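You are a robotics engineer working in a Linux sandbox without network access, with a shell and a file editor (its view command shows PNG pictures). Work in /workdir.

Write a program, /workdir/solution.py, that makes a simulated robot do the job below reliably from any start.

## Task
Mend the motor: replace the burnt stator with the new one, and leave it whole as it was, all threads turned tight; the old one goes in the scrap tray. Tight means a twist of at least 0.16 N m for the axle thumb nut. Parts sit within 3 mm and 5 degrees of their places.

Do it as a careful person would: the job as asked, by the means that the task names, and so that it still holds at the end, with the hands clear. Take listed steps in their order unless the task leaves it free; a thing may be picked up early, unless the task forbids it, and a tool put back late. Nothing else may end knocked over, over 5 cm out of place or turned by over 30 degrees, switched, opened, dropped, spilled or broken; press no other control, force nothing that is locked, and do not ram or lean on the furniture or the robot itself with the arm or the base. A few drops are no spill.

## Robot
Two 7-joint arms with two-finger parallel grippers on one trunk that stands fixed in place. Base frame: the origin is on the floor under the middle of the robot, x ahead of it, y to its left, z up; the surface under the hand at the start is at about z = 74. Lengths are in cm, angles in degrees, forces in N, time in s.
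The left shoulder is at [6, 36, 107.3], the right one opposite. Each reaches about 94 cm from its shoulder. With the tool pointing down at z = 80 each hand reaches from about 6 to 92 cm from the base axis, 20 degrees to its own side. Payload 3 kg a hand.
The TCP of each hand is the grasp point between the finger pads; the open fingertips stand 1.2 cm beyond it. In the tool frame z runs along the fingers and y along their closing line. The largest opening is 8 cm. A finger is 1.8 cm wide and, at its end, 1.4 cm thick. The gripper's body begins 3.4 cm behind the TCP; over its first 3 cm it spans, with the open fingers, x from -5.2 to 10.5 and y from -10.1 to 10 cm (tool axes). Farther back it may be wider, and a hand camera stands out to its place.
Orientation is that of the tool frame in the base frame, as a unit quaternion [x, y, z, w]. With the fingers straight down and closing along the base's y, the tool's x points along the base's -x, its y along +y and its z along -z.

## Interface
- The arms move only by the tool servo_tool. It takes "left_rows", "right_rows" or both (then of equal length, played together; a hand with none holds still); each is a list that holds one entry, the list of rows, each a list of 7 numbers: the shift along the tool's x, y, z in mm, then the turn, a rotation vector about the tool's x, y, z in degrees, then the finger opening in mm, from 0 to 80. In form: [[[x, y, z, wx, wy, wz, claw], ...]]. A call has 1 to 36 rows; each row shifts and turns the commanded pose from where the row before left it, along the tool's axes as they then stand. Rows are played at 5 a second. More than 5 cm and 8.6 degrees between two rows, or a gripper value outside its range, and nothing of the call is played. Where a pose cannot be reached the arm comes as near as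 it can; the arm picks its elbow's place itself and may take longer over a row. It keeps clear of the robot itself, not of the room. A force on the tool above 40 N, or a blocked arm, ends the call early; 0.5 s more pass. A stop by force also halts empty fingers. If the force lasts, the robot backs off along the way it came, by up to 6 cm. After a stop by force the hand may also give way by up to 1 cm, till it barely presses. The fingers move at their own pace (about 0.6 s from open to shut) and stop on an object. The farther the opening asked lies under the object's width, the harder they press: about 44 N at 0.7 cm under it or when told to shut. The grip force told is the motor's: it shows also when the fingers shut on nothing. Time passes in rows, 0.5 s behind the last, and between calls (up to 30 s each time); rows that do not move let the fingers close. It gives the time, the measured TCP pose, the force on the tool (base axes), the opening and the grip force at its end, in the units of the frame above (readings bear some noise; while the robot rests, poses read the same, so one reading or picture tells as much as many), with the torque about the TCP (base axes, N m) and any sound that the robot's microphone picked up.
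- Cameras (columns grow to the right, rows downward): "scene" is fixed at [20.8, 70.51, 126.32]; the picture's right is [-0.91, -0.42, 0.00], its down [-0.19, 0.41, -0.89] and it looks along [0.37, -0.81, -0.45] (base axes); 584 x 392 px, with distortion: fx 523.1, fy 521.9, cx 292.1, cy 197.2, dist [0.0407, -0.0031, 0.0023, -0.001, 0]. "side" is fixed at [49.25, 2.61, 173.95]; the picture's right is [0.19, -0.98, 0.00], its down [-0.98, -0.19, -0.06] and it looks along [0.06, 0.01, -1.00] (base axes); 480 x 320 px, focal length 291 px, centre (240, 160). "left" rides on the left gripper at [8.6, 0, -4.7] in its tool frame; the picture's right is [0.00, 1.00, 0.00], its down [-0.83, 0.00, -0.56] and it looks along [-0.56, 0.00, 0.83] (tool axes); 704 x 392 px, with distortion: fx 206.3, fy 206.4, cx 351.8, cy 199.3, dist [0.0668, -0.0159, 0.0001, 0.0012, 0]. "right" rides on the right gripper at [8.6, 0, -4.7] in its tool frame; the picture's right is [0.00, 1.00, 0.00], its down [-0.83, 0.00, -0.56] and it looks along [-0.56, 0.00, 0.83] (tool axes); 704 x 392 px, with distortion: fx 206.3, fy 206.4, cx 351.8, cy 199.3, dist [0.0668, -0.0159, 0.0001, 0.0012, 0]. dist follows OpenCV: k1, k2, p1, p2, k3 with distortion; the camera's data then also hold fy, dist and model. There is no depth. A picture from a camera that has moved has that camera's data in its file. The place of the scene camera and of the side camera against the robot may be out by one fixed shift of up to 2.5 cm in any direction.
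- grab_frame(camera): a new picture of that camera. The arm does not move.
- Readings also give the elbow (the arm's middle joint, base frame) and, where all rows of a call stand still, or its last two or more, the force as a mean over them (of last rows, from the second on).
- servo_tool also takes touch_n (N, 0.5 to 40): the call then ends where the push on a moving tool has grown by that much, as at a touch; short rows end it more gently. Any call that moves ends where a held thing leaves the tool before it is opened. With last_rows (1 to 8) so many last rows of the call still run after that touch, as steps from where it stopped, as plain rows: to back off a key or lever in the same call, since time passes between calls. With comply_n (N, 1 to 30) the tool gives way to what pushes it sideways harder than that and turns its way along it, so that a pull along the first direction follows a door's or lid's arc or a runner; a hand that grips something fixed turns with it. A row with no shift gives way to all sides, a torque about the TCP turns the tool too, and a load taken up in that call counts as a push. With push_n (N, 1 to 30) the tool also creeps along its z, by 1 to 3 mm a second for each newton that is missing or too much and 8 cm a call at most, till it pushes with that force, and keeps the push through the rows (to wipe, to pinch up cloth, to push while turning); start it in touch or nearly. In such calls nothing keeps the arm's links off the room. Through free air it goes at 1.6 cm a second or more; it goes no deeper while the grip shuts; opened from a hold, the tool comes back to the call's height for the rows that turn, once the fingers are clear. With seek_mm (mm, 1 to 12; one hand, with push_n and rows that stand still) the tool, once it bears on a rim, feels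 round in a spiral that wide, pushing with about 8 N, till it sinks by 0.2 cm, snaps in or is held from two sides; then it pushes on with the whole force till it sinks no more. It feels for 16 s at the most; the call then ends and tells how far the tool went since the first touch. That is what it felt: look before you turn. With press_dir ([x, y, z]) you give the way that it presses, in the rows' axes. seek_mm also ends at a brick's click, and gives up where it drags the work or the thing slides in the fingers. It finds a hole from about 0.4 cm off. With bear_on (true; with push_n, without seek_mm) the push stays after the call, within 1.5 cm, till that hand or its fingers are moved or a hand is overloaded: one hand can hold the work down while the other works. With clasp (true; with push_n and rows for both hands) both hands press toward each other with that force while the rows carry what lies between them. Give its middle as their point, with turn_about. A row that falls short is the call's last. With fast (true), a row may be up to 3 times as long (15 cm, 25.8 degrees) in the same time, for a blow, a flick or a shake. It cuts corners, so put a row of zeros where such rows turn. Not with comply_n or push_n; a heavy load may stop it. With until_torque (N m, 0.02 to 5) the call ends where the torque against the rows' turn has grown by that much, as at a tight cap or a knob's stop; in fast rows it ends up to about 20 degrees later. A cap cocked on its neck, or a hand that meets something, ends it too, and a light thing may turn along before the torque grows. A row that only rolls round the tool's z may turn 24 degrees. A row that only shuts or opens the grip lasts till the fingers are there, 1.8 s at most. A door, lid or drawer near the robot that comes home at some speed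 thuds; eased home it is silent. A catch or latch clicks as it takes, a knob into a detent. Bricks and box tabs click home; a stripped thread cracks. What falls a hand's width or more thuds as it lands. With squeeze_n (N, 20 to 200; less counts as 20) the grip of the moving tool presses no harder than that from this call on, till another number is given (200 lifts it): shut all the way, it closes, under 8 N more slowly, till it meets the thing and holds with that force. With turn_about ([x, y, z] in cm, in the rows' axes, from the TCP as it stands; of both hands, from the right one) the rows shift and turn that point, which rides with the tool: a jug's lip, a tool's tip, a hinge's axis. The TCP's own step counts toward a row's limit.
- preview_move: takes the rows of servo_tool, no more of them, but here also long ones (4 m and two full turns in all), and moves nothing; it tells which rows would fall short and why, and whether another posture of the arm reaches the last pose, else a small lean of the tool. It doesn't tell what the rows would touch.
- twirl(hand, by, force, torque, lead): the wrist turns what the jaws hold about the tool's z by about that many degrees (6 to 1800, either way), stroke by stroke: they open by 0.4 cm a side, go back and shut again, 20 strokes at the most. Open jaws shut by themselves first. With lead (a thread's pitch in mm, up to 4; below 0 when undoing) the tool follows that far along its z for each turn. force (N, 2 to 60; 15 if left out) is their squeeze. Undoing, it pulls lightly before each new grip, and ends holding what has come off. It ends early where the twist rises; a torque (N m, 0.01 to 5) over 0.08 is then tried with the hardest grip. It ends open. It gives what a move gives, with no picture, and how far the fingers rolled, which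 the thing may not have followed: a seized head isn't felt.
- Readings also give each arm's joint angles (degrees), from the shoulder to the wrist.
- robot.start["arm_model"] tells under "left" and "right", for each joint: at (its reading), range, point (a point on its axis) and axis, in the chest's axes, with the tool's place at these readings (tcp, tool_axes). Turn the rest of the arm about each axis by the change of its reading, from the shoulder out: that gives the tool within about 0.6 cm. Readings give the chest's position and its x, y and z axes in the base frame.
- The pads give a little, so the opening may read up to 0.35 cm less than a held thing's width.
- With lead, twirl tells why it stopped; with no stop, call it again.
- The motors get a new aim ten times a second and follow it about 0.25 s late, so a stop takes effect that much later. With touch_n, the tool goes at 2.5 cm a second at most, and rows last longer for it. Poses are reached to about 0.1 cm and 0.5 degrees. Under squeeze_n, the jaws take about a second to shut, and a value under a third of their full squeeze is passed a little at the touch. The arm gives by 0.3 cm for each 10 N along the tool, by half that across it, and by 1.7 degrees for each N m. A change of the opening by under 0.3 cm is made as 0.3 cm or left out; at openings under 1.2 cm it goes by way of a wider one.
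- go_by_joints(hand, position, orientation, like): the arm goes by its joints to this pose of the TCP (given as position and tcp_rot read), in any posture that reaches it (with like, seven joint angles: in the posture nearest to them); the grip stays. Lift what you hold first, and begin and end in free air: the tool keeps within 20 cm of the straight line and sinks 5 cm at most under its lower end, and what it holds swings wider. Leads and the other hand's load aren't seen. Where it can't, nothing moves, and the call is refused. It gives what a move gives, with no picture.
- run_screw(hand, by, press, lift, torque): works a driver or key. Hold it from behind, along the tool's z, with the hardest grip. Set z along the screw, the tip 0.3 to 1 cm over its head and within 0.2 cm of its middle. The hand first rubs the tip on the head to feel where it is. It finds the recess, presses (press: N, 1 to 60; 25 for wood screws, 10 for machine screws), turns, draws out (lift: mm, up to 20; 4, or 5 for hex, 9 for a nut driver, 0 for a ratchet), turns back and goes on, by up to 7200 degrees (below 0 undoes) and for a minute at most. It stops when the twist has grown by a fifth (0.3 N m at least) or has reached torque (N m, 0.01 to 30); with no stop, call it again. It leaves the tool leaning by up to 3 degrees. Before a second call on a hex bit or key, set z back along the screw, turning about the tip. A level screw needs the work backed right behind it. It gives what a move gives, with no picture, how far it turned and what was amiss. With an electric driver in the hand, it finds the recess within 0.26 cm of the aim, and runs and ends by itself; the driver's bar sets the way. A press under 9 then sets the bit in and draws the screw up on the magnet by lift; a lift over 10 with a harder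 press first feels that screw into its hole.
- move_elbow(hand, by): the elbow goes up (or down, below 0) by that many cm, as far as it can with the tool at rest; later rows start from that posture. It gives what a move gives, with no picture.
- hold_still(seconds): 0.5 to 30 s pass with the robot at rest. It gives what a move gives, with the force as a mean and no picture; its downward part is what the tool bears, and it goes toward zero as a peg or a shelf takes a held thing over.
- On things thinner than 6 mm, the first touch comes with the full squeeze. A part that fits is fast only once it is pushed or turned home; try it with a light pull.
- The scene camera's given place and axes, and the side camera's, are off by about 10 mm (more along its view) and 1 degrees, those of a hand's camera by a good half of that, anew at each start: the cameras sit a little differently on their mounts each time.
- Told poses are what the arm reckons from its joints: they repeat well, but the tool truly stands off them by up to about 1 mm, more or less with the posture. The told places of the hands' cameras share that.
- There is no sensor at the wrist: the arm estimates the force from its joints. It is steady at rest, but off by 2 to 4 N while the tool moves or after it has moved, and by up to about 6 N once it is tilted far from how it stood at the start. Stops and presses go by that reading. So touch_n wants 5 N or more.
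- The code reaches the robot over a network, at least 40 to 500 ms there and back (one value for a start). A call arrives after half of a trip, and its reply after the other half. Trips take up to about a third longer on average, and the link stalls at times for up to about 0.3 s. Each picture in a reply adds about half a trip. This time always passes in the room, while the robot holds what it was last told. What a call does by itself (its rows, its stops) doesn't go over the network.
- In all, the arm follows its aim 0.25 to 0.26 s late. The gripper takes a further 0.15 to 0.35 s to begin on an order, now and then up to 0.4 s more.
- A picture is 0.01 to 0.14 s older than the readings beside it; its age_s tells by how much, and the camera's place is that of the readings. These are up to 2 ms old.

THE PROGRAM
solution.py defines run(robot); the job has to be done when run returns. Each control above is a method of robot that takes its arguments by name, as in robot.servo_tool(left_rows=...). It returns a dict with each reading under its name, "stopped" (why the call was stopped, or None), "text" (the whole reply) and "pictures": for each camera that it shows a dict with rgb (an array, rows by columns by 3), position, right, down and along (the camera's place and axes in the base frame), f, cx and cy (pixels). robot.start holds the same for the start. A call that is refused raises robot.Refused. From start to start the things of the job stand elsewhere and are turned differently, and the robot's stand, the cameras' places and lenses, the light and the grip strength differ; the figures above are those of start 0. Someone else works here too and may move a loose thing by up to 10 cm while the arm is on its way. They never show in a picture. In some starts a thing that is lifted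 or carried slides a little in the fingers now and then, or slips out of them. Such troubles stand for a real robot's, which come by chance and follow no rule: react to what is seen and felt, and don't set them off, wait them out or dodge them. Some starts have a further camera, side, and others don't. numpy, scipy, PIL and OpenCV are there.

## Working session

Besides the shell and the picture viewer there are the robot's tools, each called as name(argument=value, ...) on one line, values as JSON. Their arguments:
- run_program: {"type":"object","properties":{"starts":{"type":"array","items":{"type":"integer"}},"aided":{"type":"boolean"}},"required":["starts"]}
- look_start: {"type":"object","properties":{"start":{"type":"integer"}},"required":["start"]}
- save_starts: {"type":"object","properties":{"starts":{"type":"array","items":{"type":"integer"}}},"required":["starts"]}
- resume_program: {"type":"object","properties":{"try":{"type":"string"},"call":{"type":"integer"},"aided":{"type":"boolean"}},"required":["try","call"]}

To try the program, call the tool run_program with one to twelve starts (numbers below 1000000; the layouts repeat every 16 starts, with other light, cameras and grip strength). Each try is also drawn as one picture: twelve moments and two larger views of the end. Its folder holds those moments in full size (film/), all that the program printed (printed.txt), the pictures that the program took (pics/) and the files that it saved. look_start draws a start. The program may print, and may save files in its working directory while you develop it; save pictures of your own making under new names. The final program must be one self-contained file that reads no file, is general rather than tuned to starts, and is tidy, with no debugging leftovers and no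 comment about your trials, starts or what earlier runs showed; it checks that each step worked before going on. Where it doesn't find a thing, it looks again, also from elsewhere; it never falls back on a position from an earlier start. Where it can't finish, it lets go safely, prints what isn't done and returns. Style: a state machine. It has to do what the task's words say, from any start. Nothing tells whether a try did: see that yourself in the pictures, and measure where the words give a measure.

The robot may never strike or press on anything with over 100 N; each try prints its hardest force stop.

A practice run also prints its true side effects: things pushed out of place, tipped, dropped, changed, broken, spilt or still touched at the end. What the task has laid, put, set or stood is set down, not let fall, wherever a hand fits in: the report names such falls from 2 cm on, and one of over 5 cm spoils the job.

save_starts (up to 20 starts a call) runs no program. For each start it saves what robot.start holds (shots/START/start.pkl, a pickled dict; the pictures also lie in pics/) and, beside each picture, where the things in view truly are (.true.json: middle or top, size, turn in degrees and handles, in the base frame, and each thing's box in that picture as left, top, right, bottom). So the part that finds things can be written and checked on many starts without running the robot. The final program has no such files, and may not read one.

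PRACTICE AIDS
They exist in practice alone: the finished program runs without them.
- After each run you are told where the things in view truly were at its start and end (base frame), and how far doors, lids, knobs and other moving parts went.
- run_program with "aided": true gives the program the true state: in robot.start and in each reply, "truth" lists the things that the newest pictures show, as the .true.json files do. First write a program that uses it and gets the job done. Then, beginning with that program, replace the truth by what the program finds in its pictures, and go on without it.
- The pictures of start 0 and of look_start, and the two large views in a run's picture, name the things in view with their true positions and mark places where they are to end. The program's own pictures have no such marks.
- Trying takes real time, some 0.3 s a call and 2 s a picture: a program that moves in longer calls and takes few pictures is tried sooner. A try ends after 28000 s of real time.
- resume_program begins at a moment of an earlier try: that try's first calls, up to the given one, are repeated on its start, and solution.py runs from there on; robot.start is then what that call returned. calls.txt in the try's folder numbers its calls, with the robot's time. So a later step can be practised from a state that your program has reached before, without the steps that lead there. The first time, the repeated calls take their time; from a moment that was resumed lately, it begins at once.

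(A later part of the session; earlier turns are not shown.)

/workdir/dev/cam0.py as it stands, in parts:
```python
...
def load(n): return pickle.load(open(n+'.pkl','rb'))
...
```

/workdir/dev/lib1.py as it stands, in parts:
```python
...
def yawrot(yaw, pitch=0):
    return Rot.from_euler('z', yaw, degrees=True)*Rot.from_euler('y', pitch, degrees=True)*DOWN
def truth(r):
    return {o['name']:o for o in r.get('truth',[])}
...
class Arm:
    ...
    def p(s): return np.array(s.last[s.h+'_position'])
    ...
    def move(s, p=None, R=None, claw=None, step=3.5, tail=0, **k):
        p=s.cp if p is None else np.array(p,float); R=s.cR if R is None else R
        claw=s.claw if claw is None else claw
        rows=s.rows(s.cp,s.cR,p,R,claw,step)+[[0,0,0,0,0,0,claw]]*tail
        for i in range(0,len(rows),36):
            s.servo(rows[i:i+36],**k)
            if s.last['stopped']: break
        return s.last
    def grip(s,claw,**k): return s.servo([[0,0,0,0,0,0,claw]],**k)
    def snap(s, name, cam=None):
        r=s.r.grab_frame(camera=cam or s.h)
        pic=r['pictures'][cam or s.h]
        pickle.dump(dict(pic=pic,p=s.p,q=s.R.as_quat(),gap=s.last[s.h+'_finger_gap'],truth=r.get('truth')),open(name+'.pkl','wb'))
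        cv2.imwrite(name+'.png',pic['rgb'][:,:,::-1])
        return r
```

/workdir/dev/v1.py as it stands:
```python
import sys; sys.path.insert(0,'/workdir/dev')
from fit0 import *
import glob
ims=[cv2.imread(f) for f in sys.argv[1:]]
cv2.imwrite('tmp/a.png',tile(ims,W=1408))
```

View /workdir/tmp/a.png

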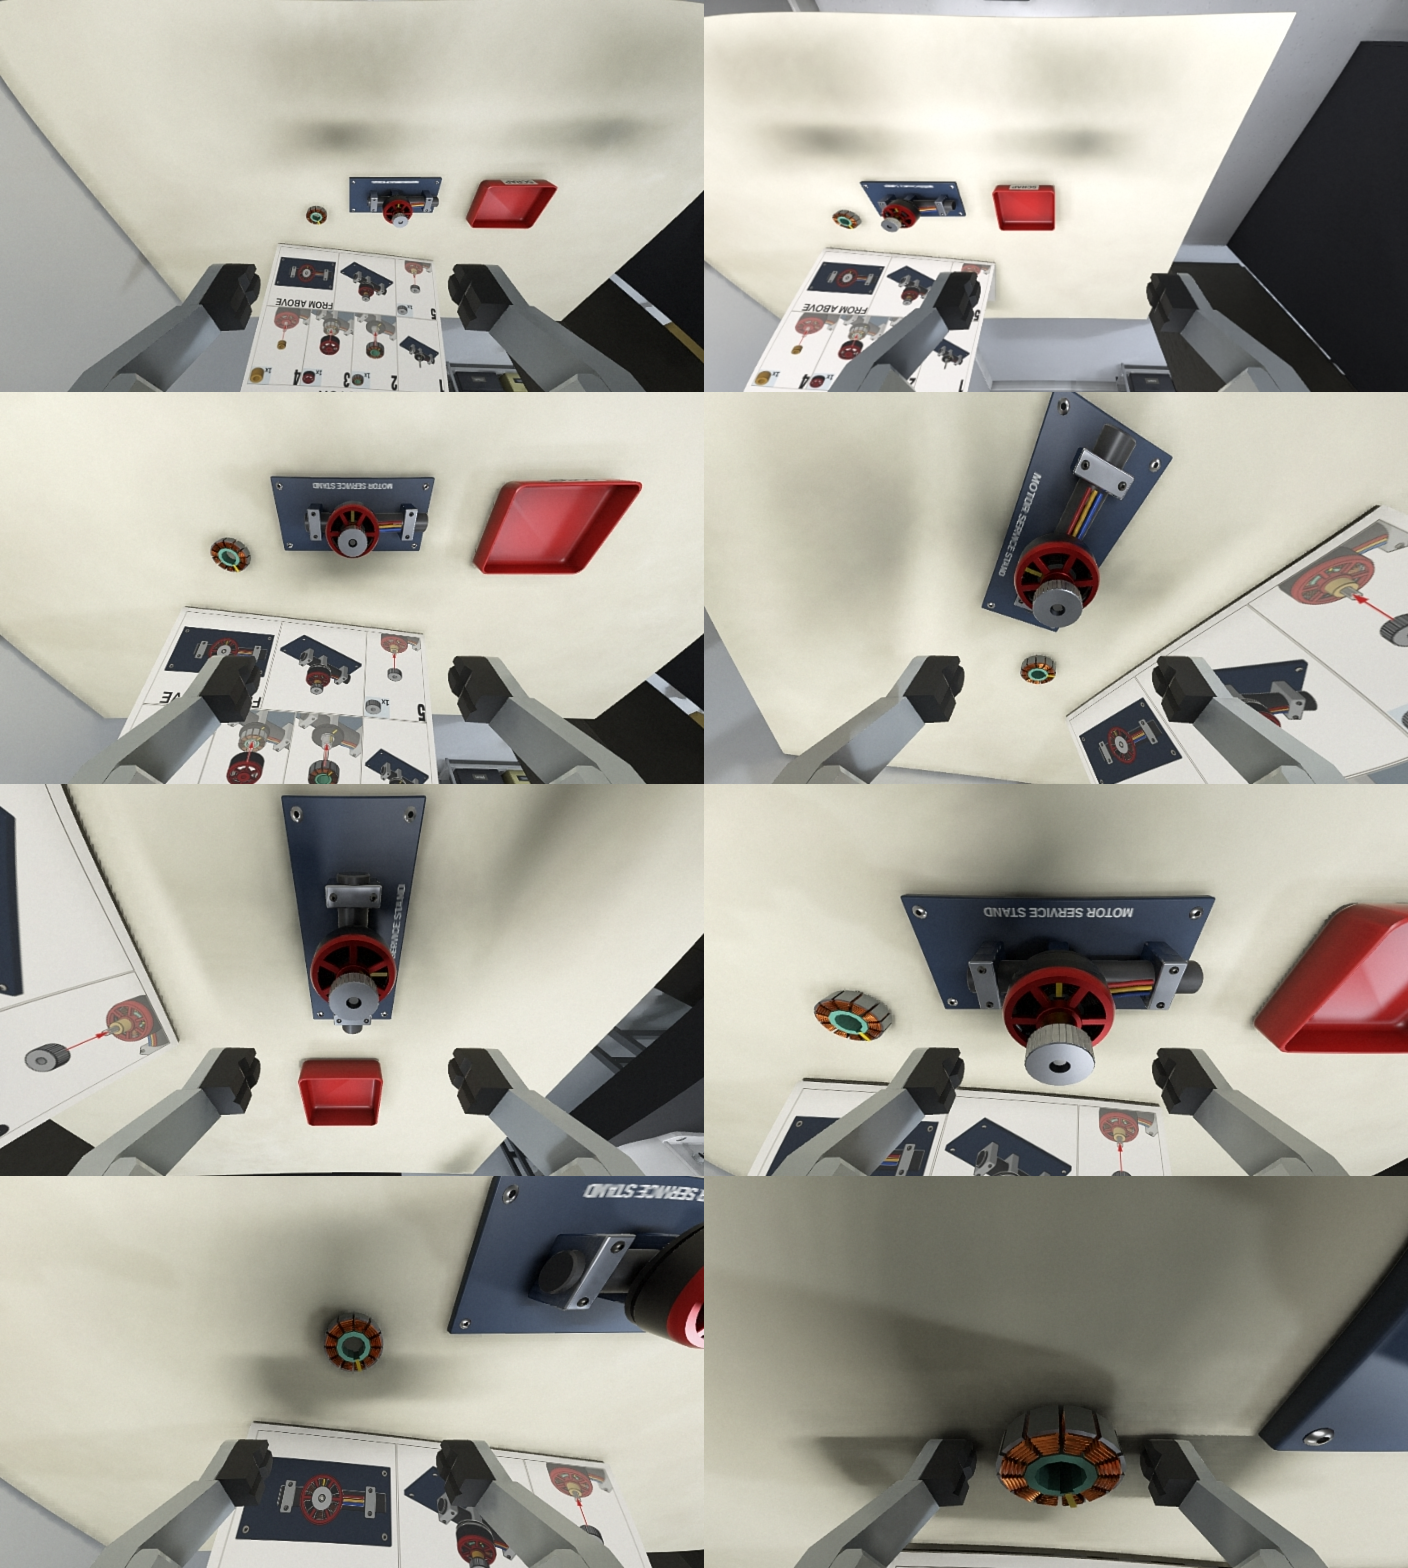

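```bash
cd /workdir && python3 dev/v1.py runs/004_start0/{nut_held,nut_table,collar_on,collar_held,collar_table,bell_on,bell_held,bell_table,st_on,st_held}.png && cp tmp/a.png tmp/b.png && python3 dev/v1.py runs/004_start0/{axle1,axle2,axle3,st_tray,new1,new3}.png runs/005_start0/{bell_t1,collar_t1,collar_held2,nut_t1}.png
```

```text
(no output)
```

View /workdir/tmp/b.png

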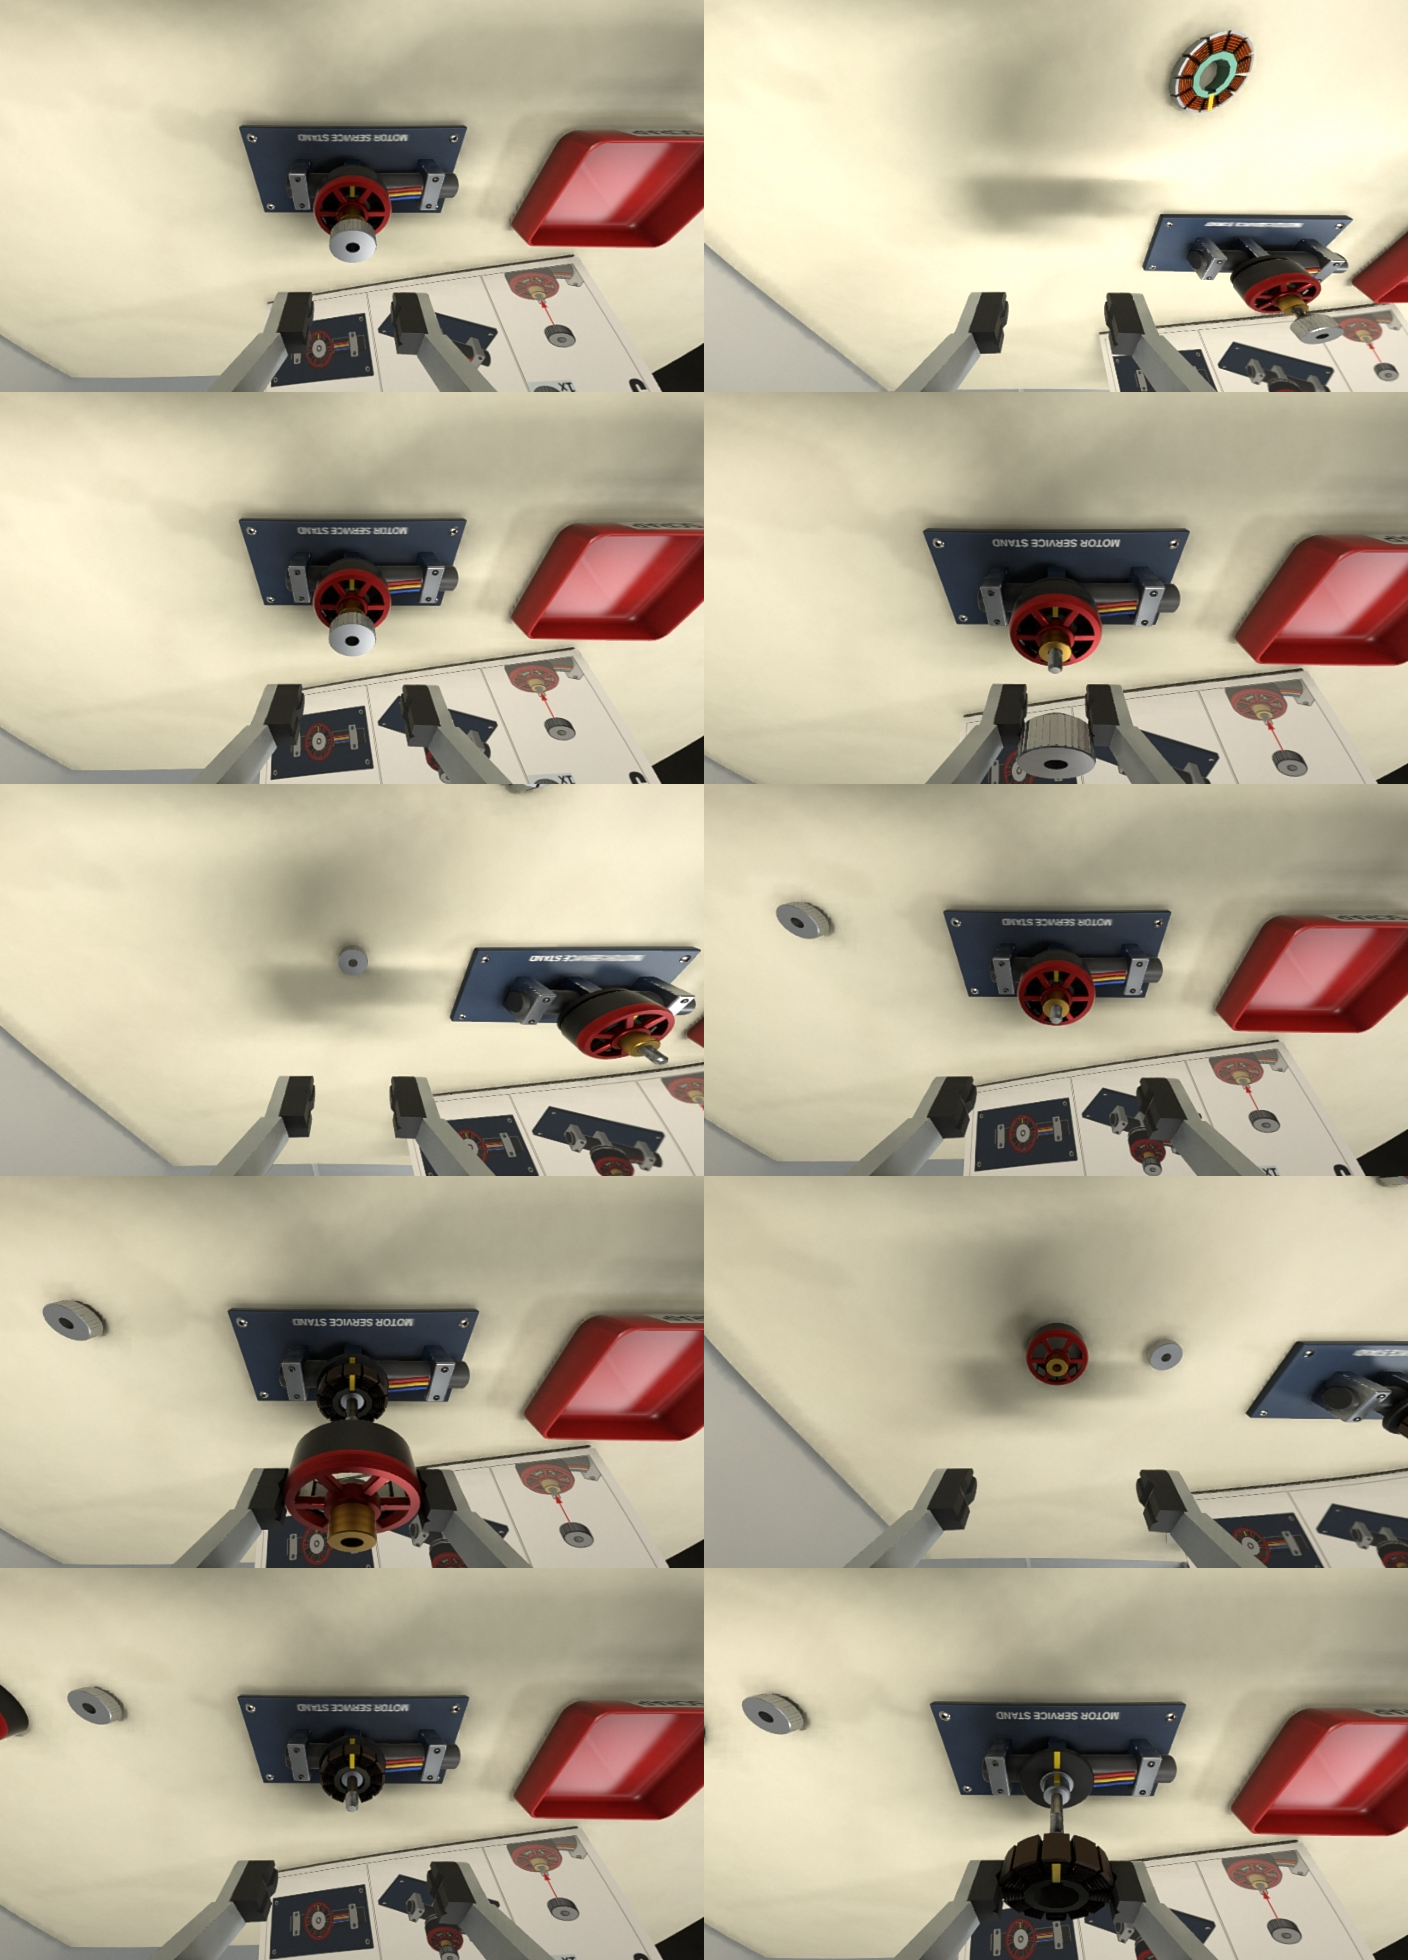

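View /workdir/tmp/a.png

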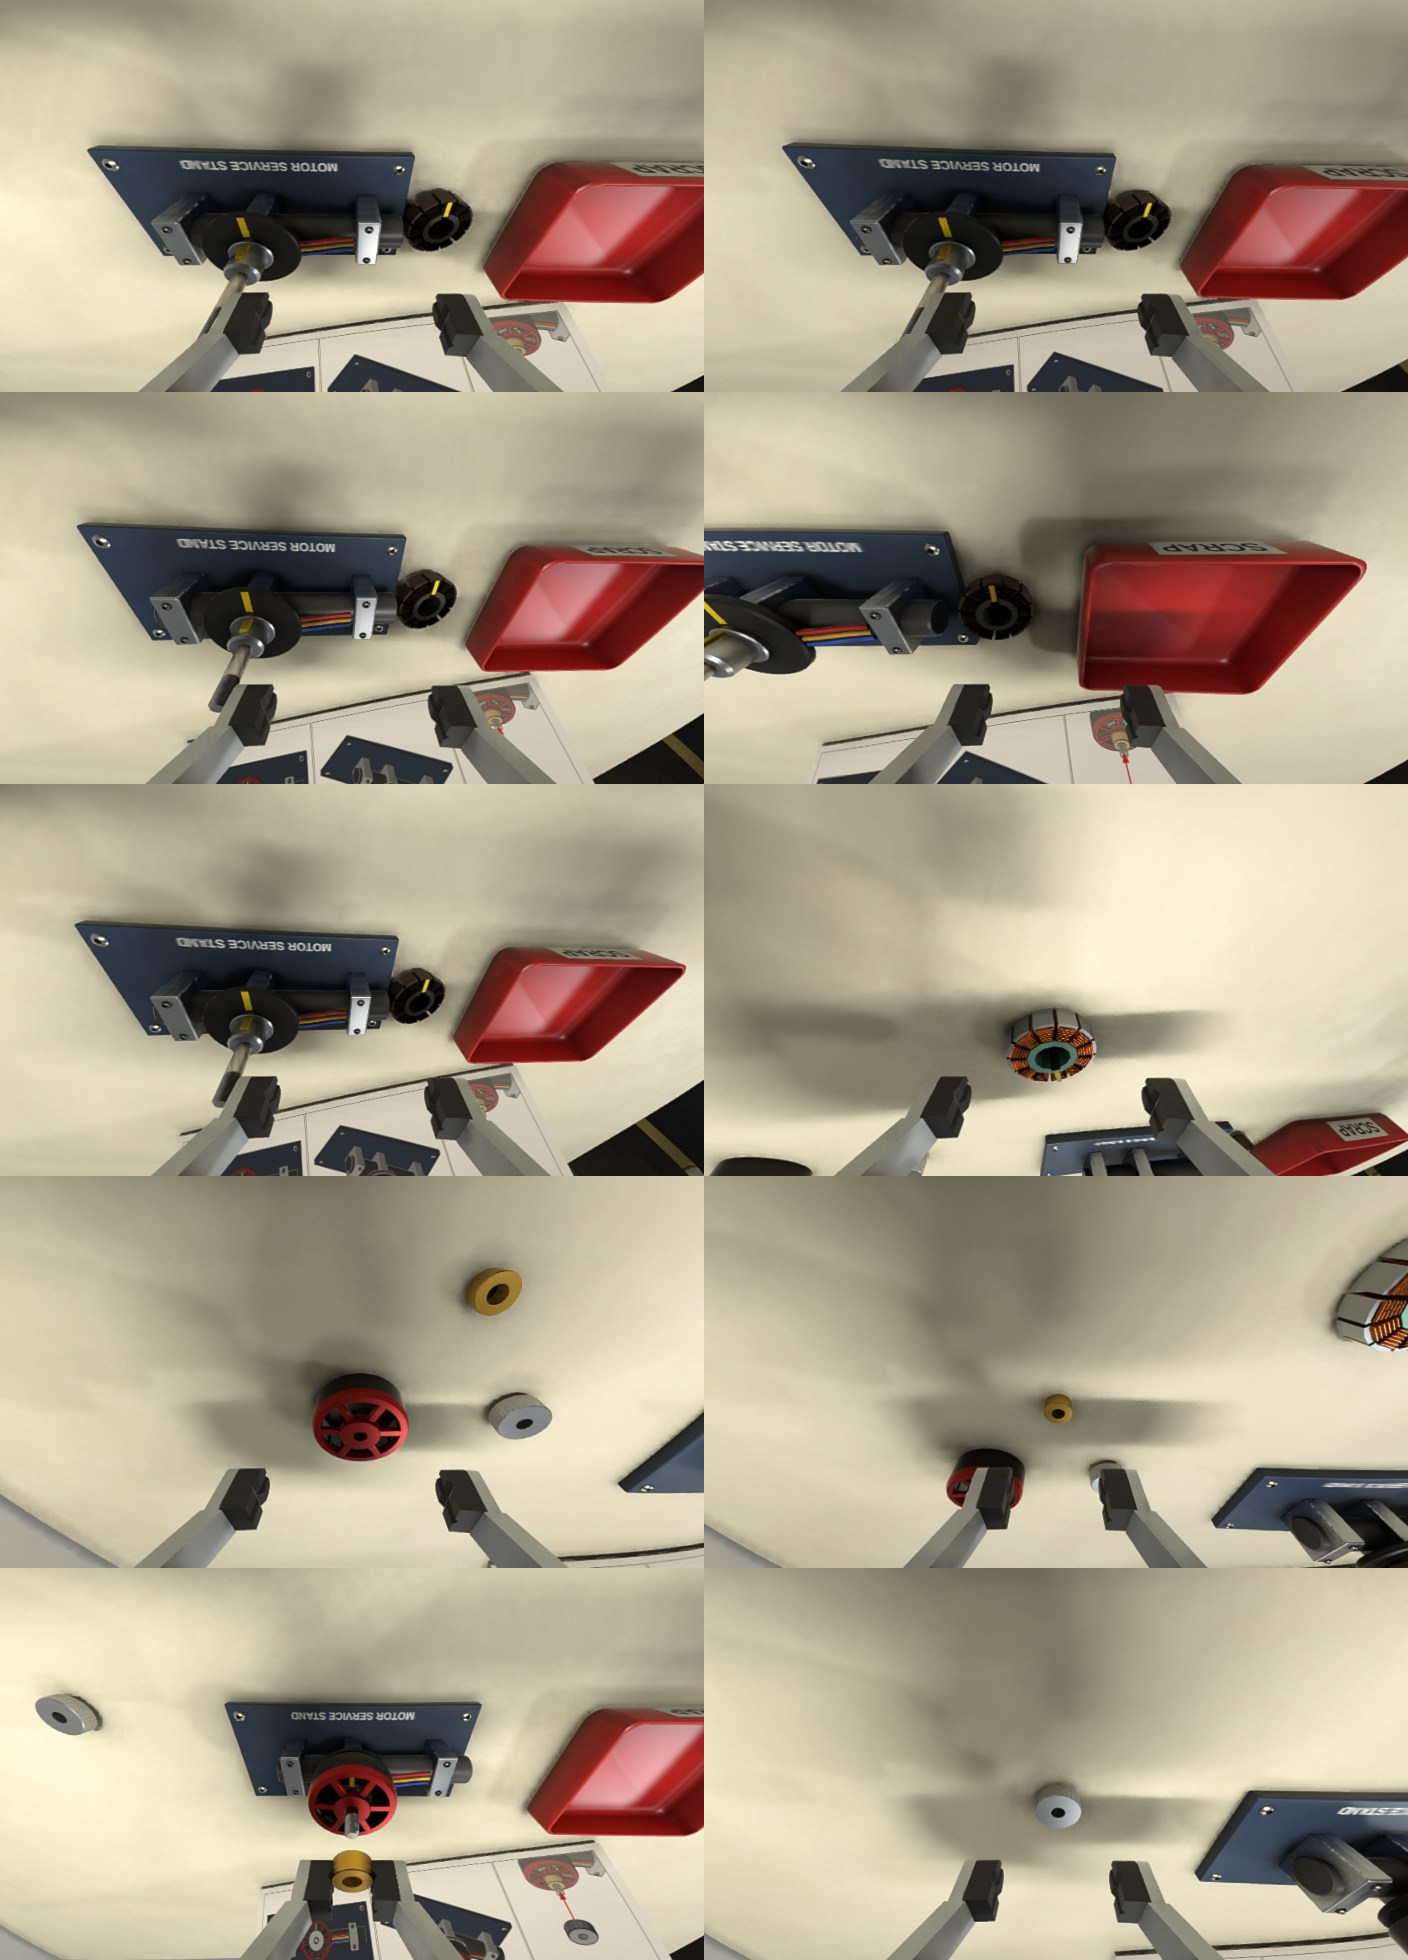

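```bash
cd /workdir && cat > dev/e8.py <<'E'
def run(robot):
    T=truth(robot.start)
    x,y=T['axle thumb nut']['centre'][:2]
    a=Arm(robot,'right',80); b=Arm(robot,'left',80)
    b.move([36,40,106])
    for k,yw in enumerate([0,-66,24,114]):
        b.move(R=yawrot(yw),tail=1); b.snap('hand%d'%k,'scene')
    b.move(R=yawrot(24)); b.move(R=yawrot(0))
    a.move([x,y,88],claw=0,tail=2)
    for g in (0,0,15):
        a.move([x,y,85],claw=g,tail=3); a.move([x,y,83.5],step=0.1,touch_n=5); print('nut top',g,a.p,a.last['right_wrist_force'],a.last['stopped']); a.move([x,y,86])
    a.grip(0)
    def probe(xt,yt,low):
        a.move([a.cp[0],a.cp[1],86]); a.move([x+xt,y-yt,86],yawrot(0)); a.move([x+xt,y-yt,low],step=0.3,touch_n=6)
        print('probe',xt,yt,'z %.2f'%(a.p[2]-83.2),'F',a.last['right_wrist_force'],bool(a.last['stopped']))
    for xt in (-4.2,-5,-6,-7): probe(xt,0,76.2)
    for xt in (-4.2,-5,-6): probe(xt,6,76.2)
    for xt in (-3,-3.6): probe(xt,9,76.2)
    for yt in (9,10.5,11.2,12): probe(0,-yt,79.2)
    for xt in (4.2,5,6,7,8,9,10,11,12,13): probe(xt,0,76.2)
    for yt in (2.5,3.5,4.5): probe(9,yt,76.2)
    for xt in (3.6,4.2,5): probe(xt,7,76.2)
    a.move([a.cp[0],a.cp[1],90])
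E
cat dev/lib1.py dev/e8.py > solution.py; grep -h fine runs/008_start{3,7,10,12}/printed.txt | head -20; tail -30 runs/007_start0/printed.txt | cut -c1-260
```

```text
   fine [-0.06 -0.04 -0.05] [ 0.07  0.03 -0.01] [-0.01 -0.03  0.  ]
   fine [-0.06 -0.01 -0.02] [0.02 0.02 0.  ]
   fine [ 0.05 -0.05 -0.08] [-0.01  0.05  0.04] [ 0.05 -0.07  0.03]
   fine [ 0.    0.04 -0.03] [ 0.04 -0.06 -0.02] [-0.01  0.05  0.09]
   fine [-0.02 -0.02  0.02]
   fine [0.01 0.   0.05] [-0.01 -0.01 -0.06] [-0.01  0.    0.05]
   fine [-0.08  0.06  0.01] [ 0.   -0.02 -0.01]
   fine [ 0.    0.04 -0.01] [ 0.07 -0.04  0.  ] [ 0.03  0.06 -0.01]
   fine [-0.04  0.02 -0.09] [-0.01  0.02  0.06] [-0.01  0.02  0.05]
   fine [-0.03 -0.05 -0.03] [ 0.    0.05 -0.03] [-0.01  0.05  0.08]
   fine [-0.07 -0.02 -0.06] [ 0.02 -0.01  0.06] [ 0.02 -0.01  0.06]
   fine [-0.13  0.   -0.01] [0.03 0.   0.01] [ 0.04 -0.01  0.02]
   fine [-0.02  0.04  0.07] [-0.03  0.03 -0.05] [ 0.03 -0.08 -0.03]
   fine [0.02 0.03 0.04] [-0.02  0.01  0.01]
   fine [-0.05  0.09 -0.07] [ 0.   -0.07  0.05] [ 0.01 -0.03 -0.03]
   fine [-0.01 -0.02 -0.01]
do t 358.9 p [65.51, -1.02, 83.2] e [ 0.02 -0.02 -0.  ] yaw 56.5 tilt [0.05 0.16] F [-0.3, 0.1, 1.0] M [0.0, -0.1, 0.47] gap 2.62 44.2 J7 -18.7  
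do t 360.5 p [65.51, -1.0, 83.2] e [ 0.02  0.   -0.  ] yaw 51.1 tilt [0.1  0.05] F [1.3, -0.4, 1.0] M [0.07, 0.05, 0.47] gap 2.68 43.9 J7 -13.8  
do t 362.1 p [65.5, -1.01, 83.2] e [ 0.01 -0.01 -0.  ] yaw 46.1 tilt [0.06 0.15] F [1.2, 0.2, 1.0] M [-0.01, 0.27, 0.15] gap 2.7 44.0 J7 -9.3  
      axle thumb nut [65.5, -1.0, 82.6] 87.0 0 [81.9, 83.2]
do t 364.4 p [65.51, -1.0, 83.19] e [ 0.02  0.   -0.01] yaw 40.9 tilt [-0.04  0.11] F [1.4, -0.7, 0.9] M [0.01, 0.13, -0.01] gap 2.72 44.0 J7 -4.6  
do t 366.0 p [65.5, -1.01, 83.19] e [ 0.01 -0.01 -0.01] yaw 35.6 tilt [0.07 0.14] F [0.9, -1.0, 1.2] M [0.21, 0.12, 0.13] gap 2.68 43.6 J7 0.0  
do t 367.6 p [65.5, -1.01, 83.19] e [ 0.01 -0.01 -0.01] yaw 30.3 tilt [0.11 0.03] F [1.1, -0.1, 0.8] M [-0.04, 0.27, 0.05] gap 2.64 44.3 J7 4.9  
      axle thumb nut [65.5, -1.0, 82.6] 87.0 0 [81.9, 83.2]
do t 369.9 p [65.49, -1.02, 83.2] e [-0.   -0.02 -0.  ] yaw 25.0 tilt [0.11 0.02] F [1.1, 0.9, 0.1] M [-0.16, 0.16, -0.05] gap 2.58 44.7 J7 9.7  
do t 371.5 p [65.49, -1.01, 83.2] e [-0.   -0.01 -0.  ] yaw 20.8 tilt [0.11 0.02] F [1.2, 0.6, 1.5] M [-0.2, 0.22, 0.17] gap 2.52 43.6 J7 13.5  
do t 373.1 p [65.49, -1.01, 83.2] e [-0.   -0.01 -0.  ] yaw 16.6 tilt [0.11 0.02] F [0.6, -1.3, 2.8] M [0.01, 0.36, 0.53] gap 2.56 44.2 J7 17.3  
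      axle thumb nut [65.5, -1.0, 82.6] 87.0 0 [81.9, 83.2]
do t 375.4 p [65.5, -1.01, 83.2] e [ 0.01 -0.01 -0.  ] yaw 11.1 tilt [0.23 0.02] F [1.0, 0.4, 0.9] M [-0.05, 0.09, 0.44] gap 2.64 43.8 J7 22.2  
do t 377.0 p [65.49, -1.01, 83.19] e [-0.   -0.01 -0.01] yaw 6.3 tilt [0.34 0.02] F [1.4, 1.3, 1.2] M [-0.22, 0.22, 0.37] gap 2.68 43.8 J7 26.5  
do t 378.5 p [65.49, -1.01, 83.19] e [-0.   -0.01 -0.01] yaw 0.9 tilt [0.23 0.12] F [1.1, 0.6, 0.1] M [0.12, 0.17, 0.34] gap 2.7 44.4 J7 31.3  
      axle thumb nut [65.5, -1.0, 82.6] 87.0 0 [81.9, 83.2]
do t 380.8 p [65.48, -1.0, 83.19] e [-0.01  0.   -0.01] yaw -4.2 tilt [0.35 0.1 ] F [1.4, 0.9, 1.5] M [-0.11, 0.14, 0.25] gap 2.72 43.7 J7 35.9  
do t 382.4 p [65.49, -1.0, 83.19] e [-0.    0.   -0.01] yaw -9.6 tilt [0.35 0.09] F [0.9, 0.6, 0.9] M [-0.17, 0.15, 0.0] gap 2.68 44.1 J7 40.9  
do t 384.0 p [65.49, -1.0, 83.19] e [-0.    0.   -0.01] yaw -14.7 tilt [ 0.34 -0.04] F [1.3, -0.8, 0.3] M [0.09, 0.26, -0.03] gap 2.64 43.8 J7 45.5  
      axle thumb nut [65.5, -1.0, 82.6] 87.0 0 [81.9, 83.2]
do t 386.3 p [65.49, -1.0, 83.19] e [-0.    0.   -0.01] yaw -19.7 tilt [ 0.34 -0.06] F [0.6, 1.5, 0.4] M [-0.16, 0.1, -0.16] gap 2.58 44.4 J7 50.0  
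do t 387.9 p [65.49, -1.0, 83.19] e [-0.    0.   -0.01] yaw -24.2 tilt [ 0.34 -0.07] F [0.7, -0.5, 1.3] M [-0.09, 0.38, 0.01] gap 2.52 44.0 J7 54.0  
do t 389.5 p [65.47, -0.98, 83.19] e [-0.02  0.02 -0.01] yaw -28.2 tilt [ 0.31 -0.19] F [1.7, 0.5, 0.1] M [-0.08, 0.06, 0.67] gap 2.56 44.0 J7 57.6  
      axle thumb nut [65.5, -1.0, 82.6] 87.0 0 [81.9, 83.2]
do t 391.8 p [65.49, -0.99, 83.19] e [-0.    0.01 -0.01] yaw -33.6 tilt [ 0.44 -0.13] F [0.7, -0.5, 1.7] M [0.17, 0.03, 0.28] gap 2.64 44.5 J7 62.4  
do t 393.4 p [65.47, -0.97, 83.19] e [-0.02  0.03 -0.01] yaw -39.0 tilt [ 0.36 -0.01] F [1.9, -0.6, -0.1] M [-0.06, 0.15, 0.38] gap 2.68 44.1 J7 67.3  
do t 395.0 p [65.47, -0.94, 83.19] e [-0.02  0.06 -0.01] yaw -44.2 tilt [ 0.11 -0.04] F [0.3, 3.4, 2.1] M [-0.16, 0.21, 0.32] gap 2.7 43.6 J7 71.8  
      axle thumb nut [65.5, -1.0, 82.6] 87.0 0 [81.9, 83.2]
do t 397.2 p [65.52, -0.99, 83.19] e [ 0.03  0.01 -0.01] yaw -49.2 tilt [ 0.31 -0.14] F [3.7, -1.3, 1.2] M [-0.12, 0.36, 0.11] gap 2.72 44.5 J7 76.4  
      axle thumb nut [65.5, -1.0, 82.6] 87.0 0 [81.9, 83.2]
```

run_program(starts=[0], aided=true)

```text
start 0: the program ran to its end; ended at 330 s after 110 calls; force stops 0; side effects: none; picture: runs/009_start0/film.png
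truly, at the start (base frame, cm): new stator middle [47.9, -11.1, 74.7], turned 106.0 degrees; brass collar middle [65.5, -1.0, 81.5], turned -90.0 degrees; motor bell middle [65.5, -1.0, 79.9], turned -90.0 degrees; axle thumb nut middle [65.5, -1.0, 82.6], turned -90.0 degrees; burnt stator middle [65.5, -1.0, 79.5], turned -90.0 degrees; scrap tray top [67.0, 23.0, 74.4], turned -90.0 degrees; scrap tray middle [67.0, 23.0, 75.5], turned -90.0 degrees
truly, at the end (base frame, cm): new stator middle [47.9, -11.1, 74.7], turned 106.0 degrees; brass collar middle [65.5, -1.0, 81.5], turned -90.0 degrees; motor bell middle [65.5, -1.0, 79.9], turned -90.0 degrees; axle thumb nut middle [65.5, -1.0, 82.6], turned -90.0 degrees; burnt stator middle [65.5, -1.0, 79.5], turned -90.0 degrees; scrap tray top [67.0, 23.0, 74.4], turned -90.0 degrees; leaflet middle [91.5, 8.4, 87.3], turned -74.0 degrees; scrap tray middle [67.0, 23.0, 75.5], turned -90.0 degrees
nut top 0 [65.45 -0.98 84.53] [1.3, -0.6, 1.4] stopped in row 7 (right hand): the force on the tool changed by as much as was asked; the commanded pose now lies on the row's line, as far along as the tool got
nut top 0 [65.52 -0.96 84.52] [0.6, -1.1, 1.4] stopped in row 9 (right hand): the force on the tool changed by as much as was asked; the commanded pose now lies on the row's line, as far along as the tool got
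nut top 15 [65.53 -1.04 84.51] [0.2, 0.8, 1.3] stopped in row 9 (right hand): the force on the tool changed by as much as was asked; the commanded pose now lies on the row's line, as far along as the tool got
probe -4.2 0 z -4.41 F [1.1, -0.3, 2.2] True
probe -5 0 z -4.41 F [0.6, -0.1, 1.0] True
probe -6 0 z -4.46 F [0.8, 0.2, 1.8] True
probe -7 0 z -6.90 F [0.7, 0.4, 1.4] False
probe -4.2 6 z -5.84 F [1.9, 0.4, 1.2] True
probe -5 6 z -7.00 F [2.1, -0.5, 1.7] False
probe -6 6 z -6.97 F [0.8, 0.5, 2.0] False
probe -3 9 z -3.72 F [-0.9, 0.1, 1.7] True
probe -3.6 9 z -5.80 F [0.6, 0.3, 1.8] True
probe 0 -9 z -3.37 F [0.0, 1.0, 1.7] True
probe 0 -10.5 z -3.36 F [1.5, 0.6, 2.0] True
probe 0 -11.2 z -3.98 F [1.2, 0.8, 0.9] False
probe 0 -12 z -4.07 F [0.9, -0.3, 1.4] False
probe 4.2 0 z -5.84 F [1.4, 1.0, 1.2] True
probe 5 0 z -6.97 F [1.1, 0.3, 0.1] False
probe 6 0 z -6.99 F [1.4, 0.3, 0.7] False
probe 7 0 z -5.64 F [0.8, 0.4, 1.4] True
probe 8 0 z -4.98 F [0.5, -0.2, 1.9] True
probe 9 0 z -4.83 F [1.1, -0.3, 0.2] True
probe 10 0 z -4.80 F [-0.4, 0.1, 3.1] True
probe 11 0 z -5.05 F [1.8, -1.7, 0.5] True
probe 12 0 z -6.38 F [1.7, 0.6, 1.8] True
probe 13 0 z -6.25 F [2.4, 0.1, 2.7] False
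probe 9 2.5 z -5.27 F [1.2, -0.5, 1.1] True
probe 9 3.5 z -6.99 F [0.8, 0.8, 1.6] False
probe 9 4.5 z -7.05 F [1.4, 0.3, 2.2] False
probe 3.6 7 z -5.85 F [1.3, 0.2, 1.0] True
probe 4.2 7 z -5.83 F [0.9, 0.5, 1.1] True
probe 5 7 z -7.00 F [1.0, -0.3, 0.7] False
```

```bash
cd /workdir && python3 - <<'E'
import cv2,numpy as np
ims=[cv2.imread('runs/009_start0/hand%d.png'%k) for k in range(4)]
cv2.imwrite('tmp/a.png',np.vstack([np.hstack(ims[:2]),np.hstack(ims[2:])]))
E
```

```text
(no output)
```

View /workdir/tmp/a.png

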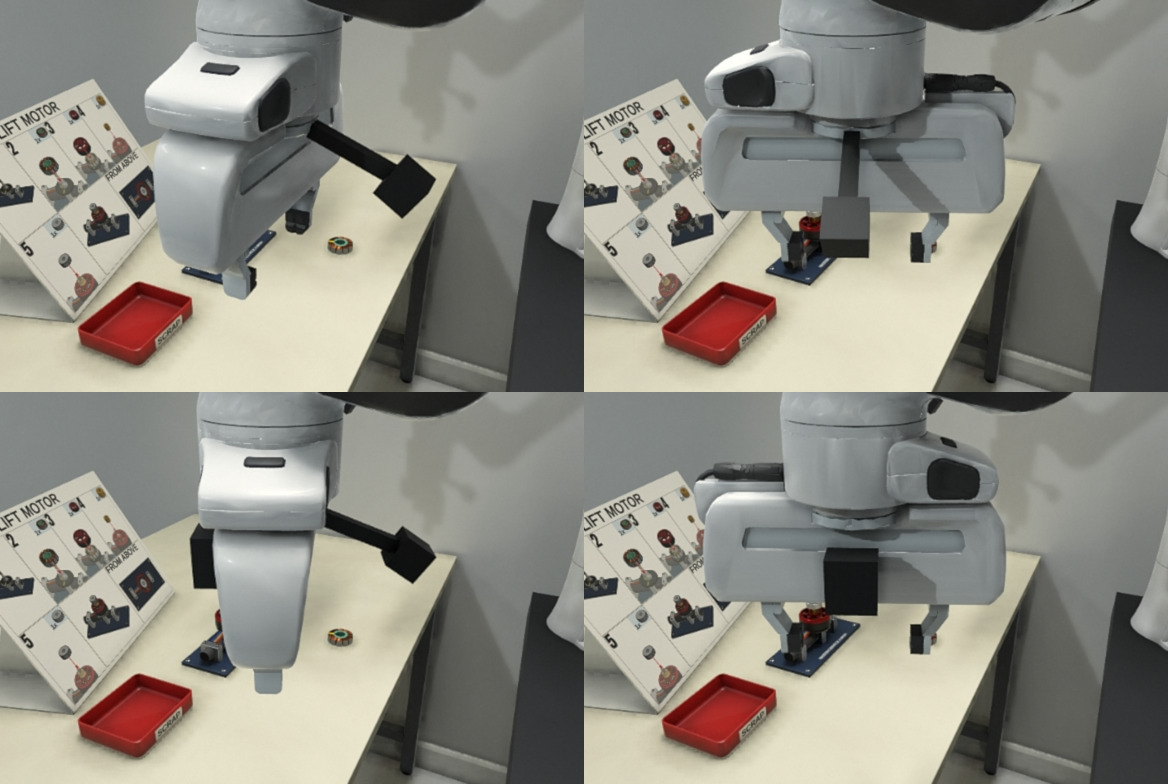

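```bash
cd /workdir && python3 - <<'E'
import cv2,numpy as np,pickle
print({k:round(float(v),3) for k,v in pickle.load(open('tmp/x1.pkl','rb')).items()})
S=[3,5,7,8,10,12,14,18,20,25]
ims=[cv2.resize(cv2.imread('runs/008_start%d/%s.png'%(s,n)),None,fx=.66,fy=.66,interpolation=cv2.INTER_AREA) for s in S for n in ('sv_a','sv_b')]
cv2.imwrite('tmp/a.png',np.vstack([np.hstack(ims[i:i+4]) for i in range(0,20,4)]))
E
```

```text
{'x': 65.566, 'y': -1.0, 'z': 74.0, 'yaw': -0.004, 'a': 4.471, 'b': 9.472, 't': 0.698, 'ox': 0.015, 'oy': 0.009, 'c1': 6.636, 'c2': -4.426, 'cu': 1.759, 'cv': 0.656, 'ch': 3.781, 'nr': 1.358, 'nz': 9.206, 'nh': 0.42, 'br': 2.804, 'bz1': 6.1, 'bz2': 6.572, 'tx': 0.03, 'ty': -0.826, 'tz': 0.057, 'rx': 0.007, 'ry': -0.007, 'rz': -0.002, 'nt': 0.968}
```

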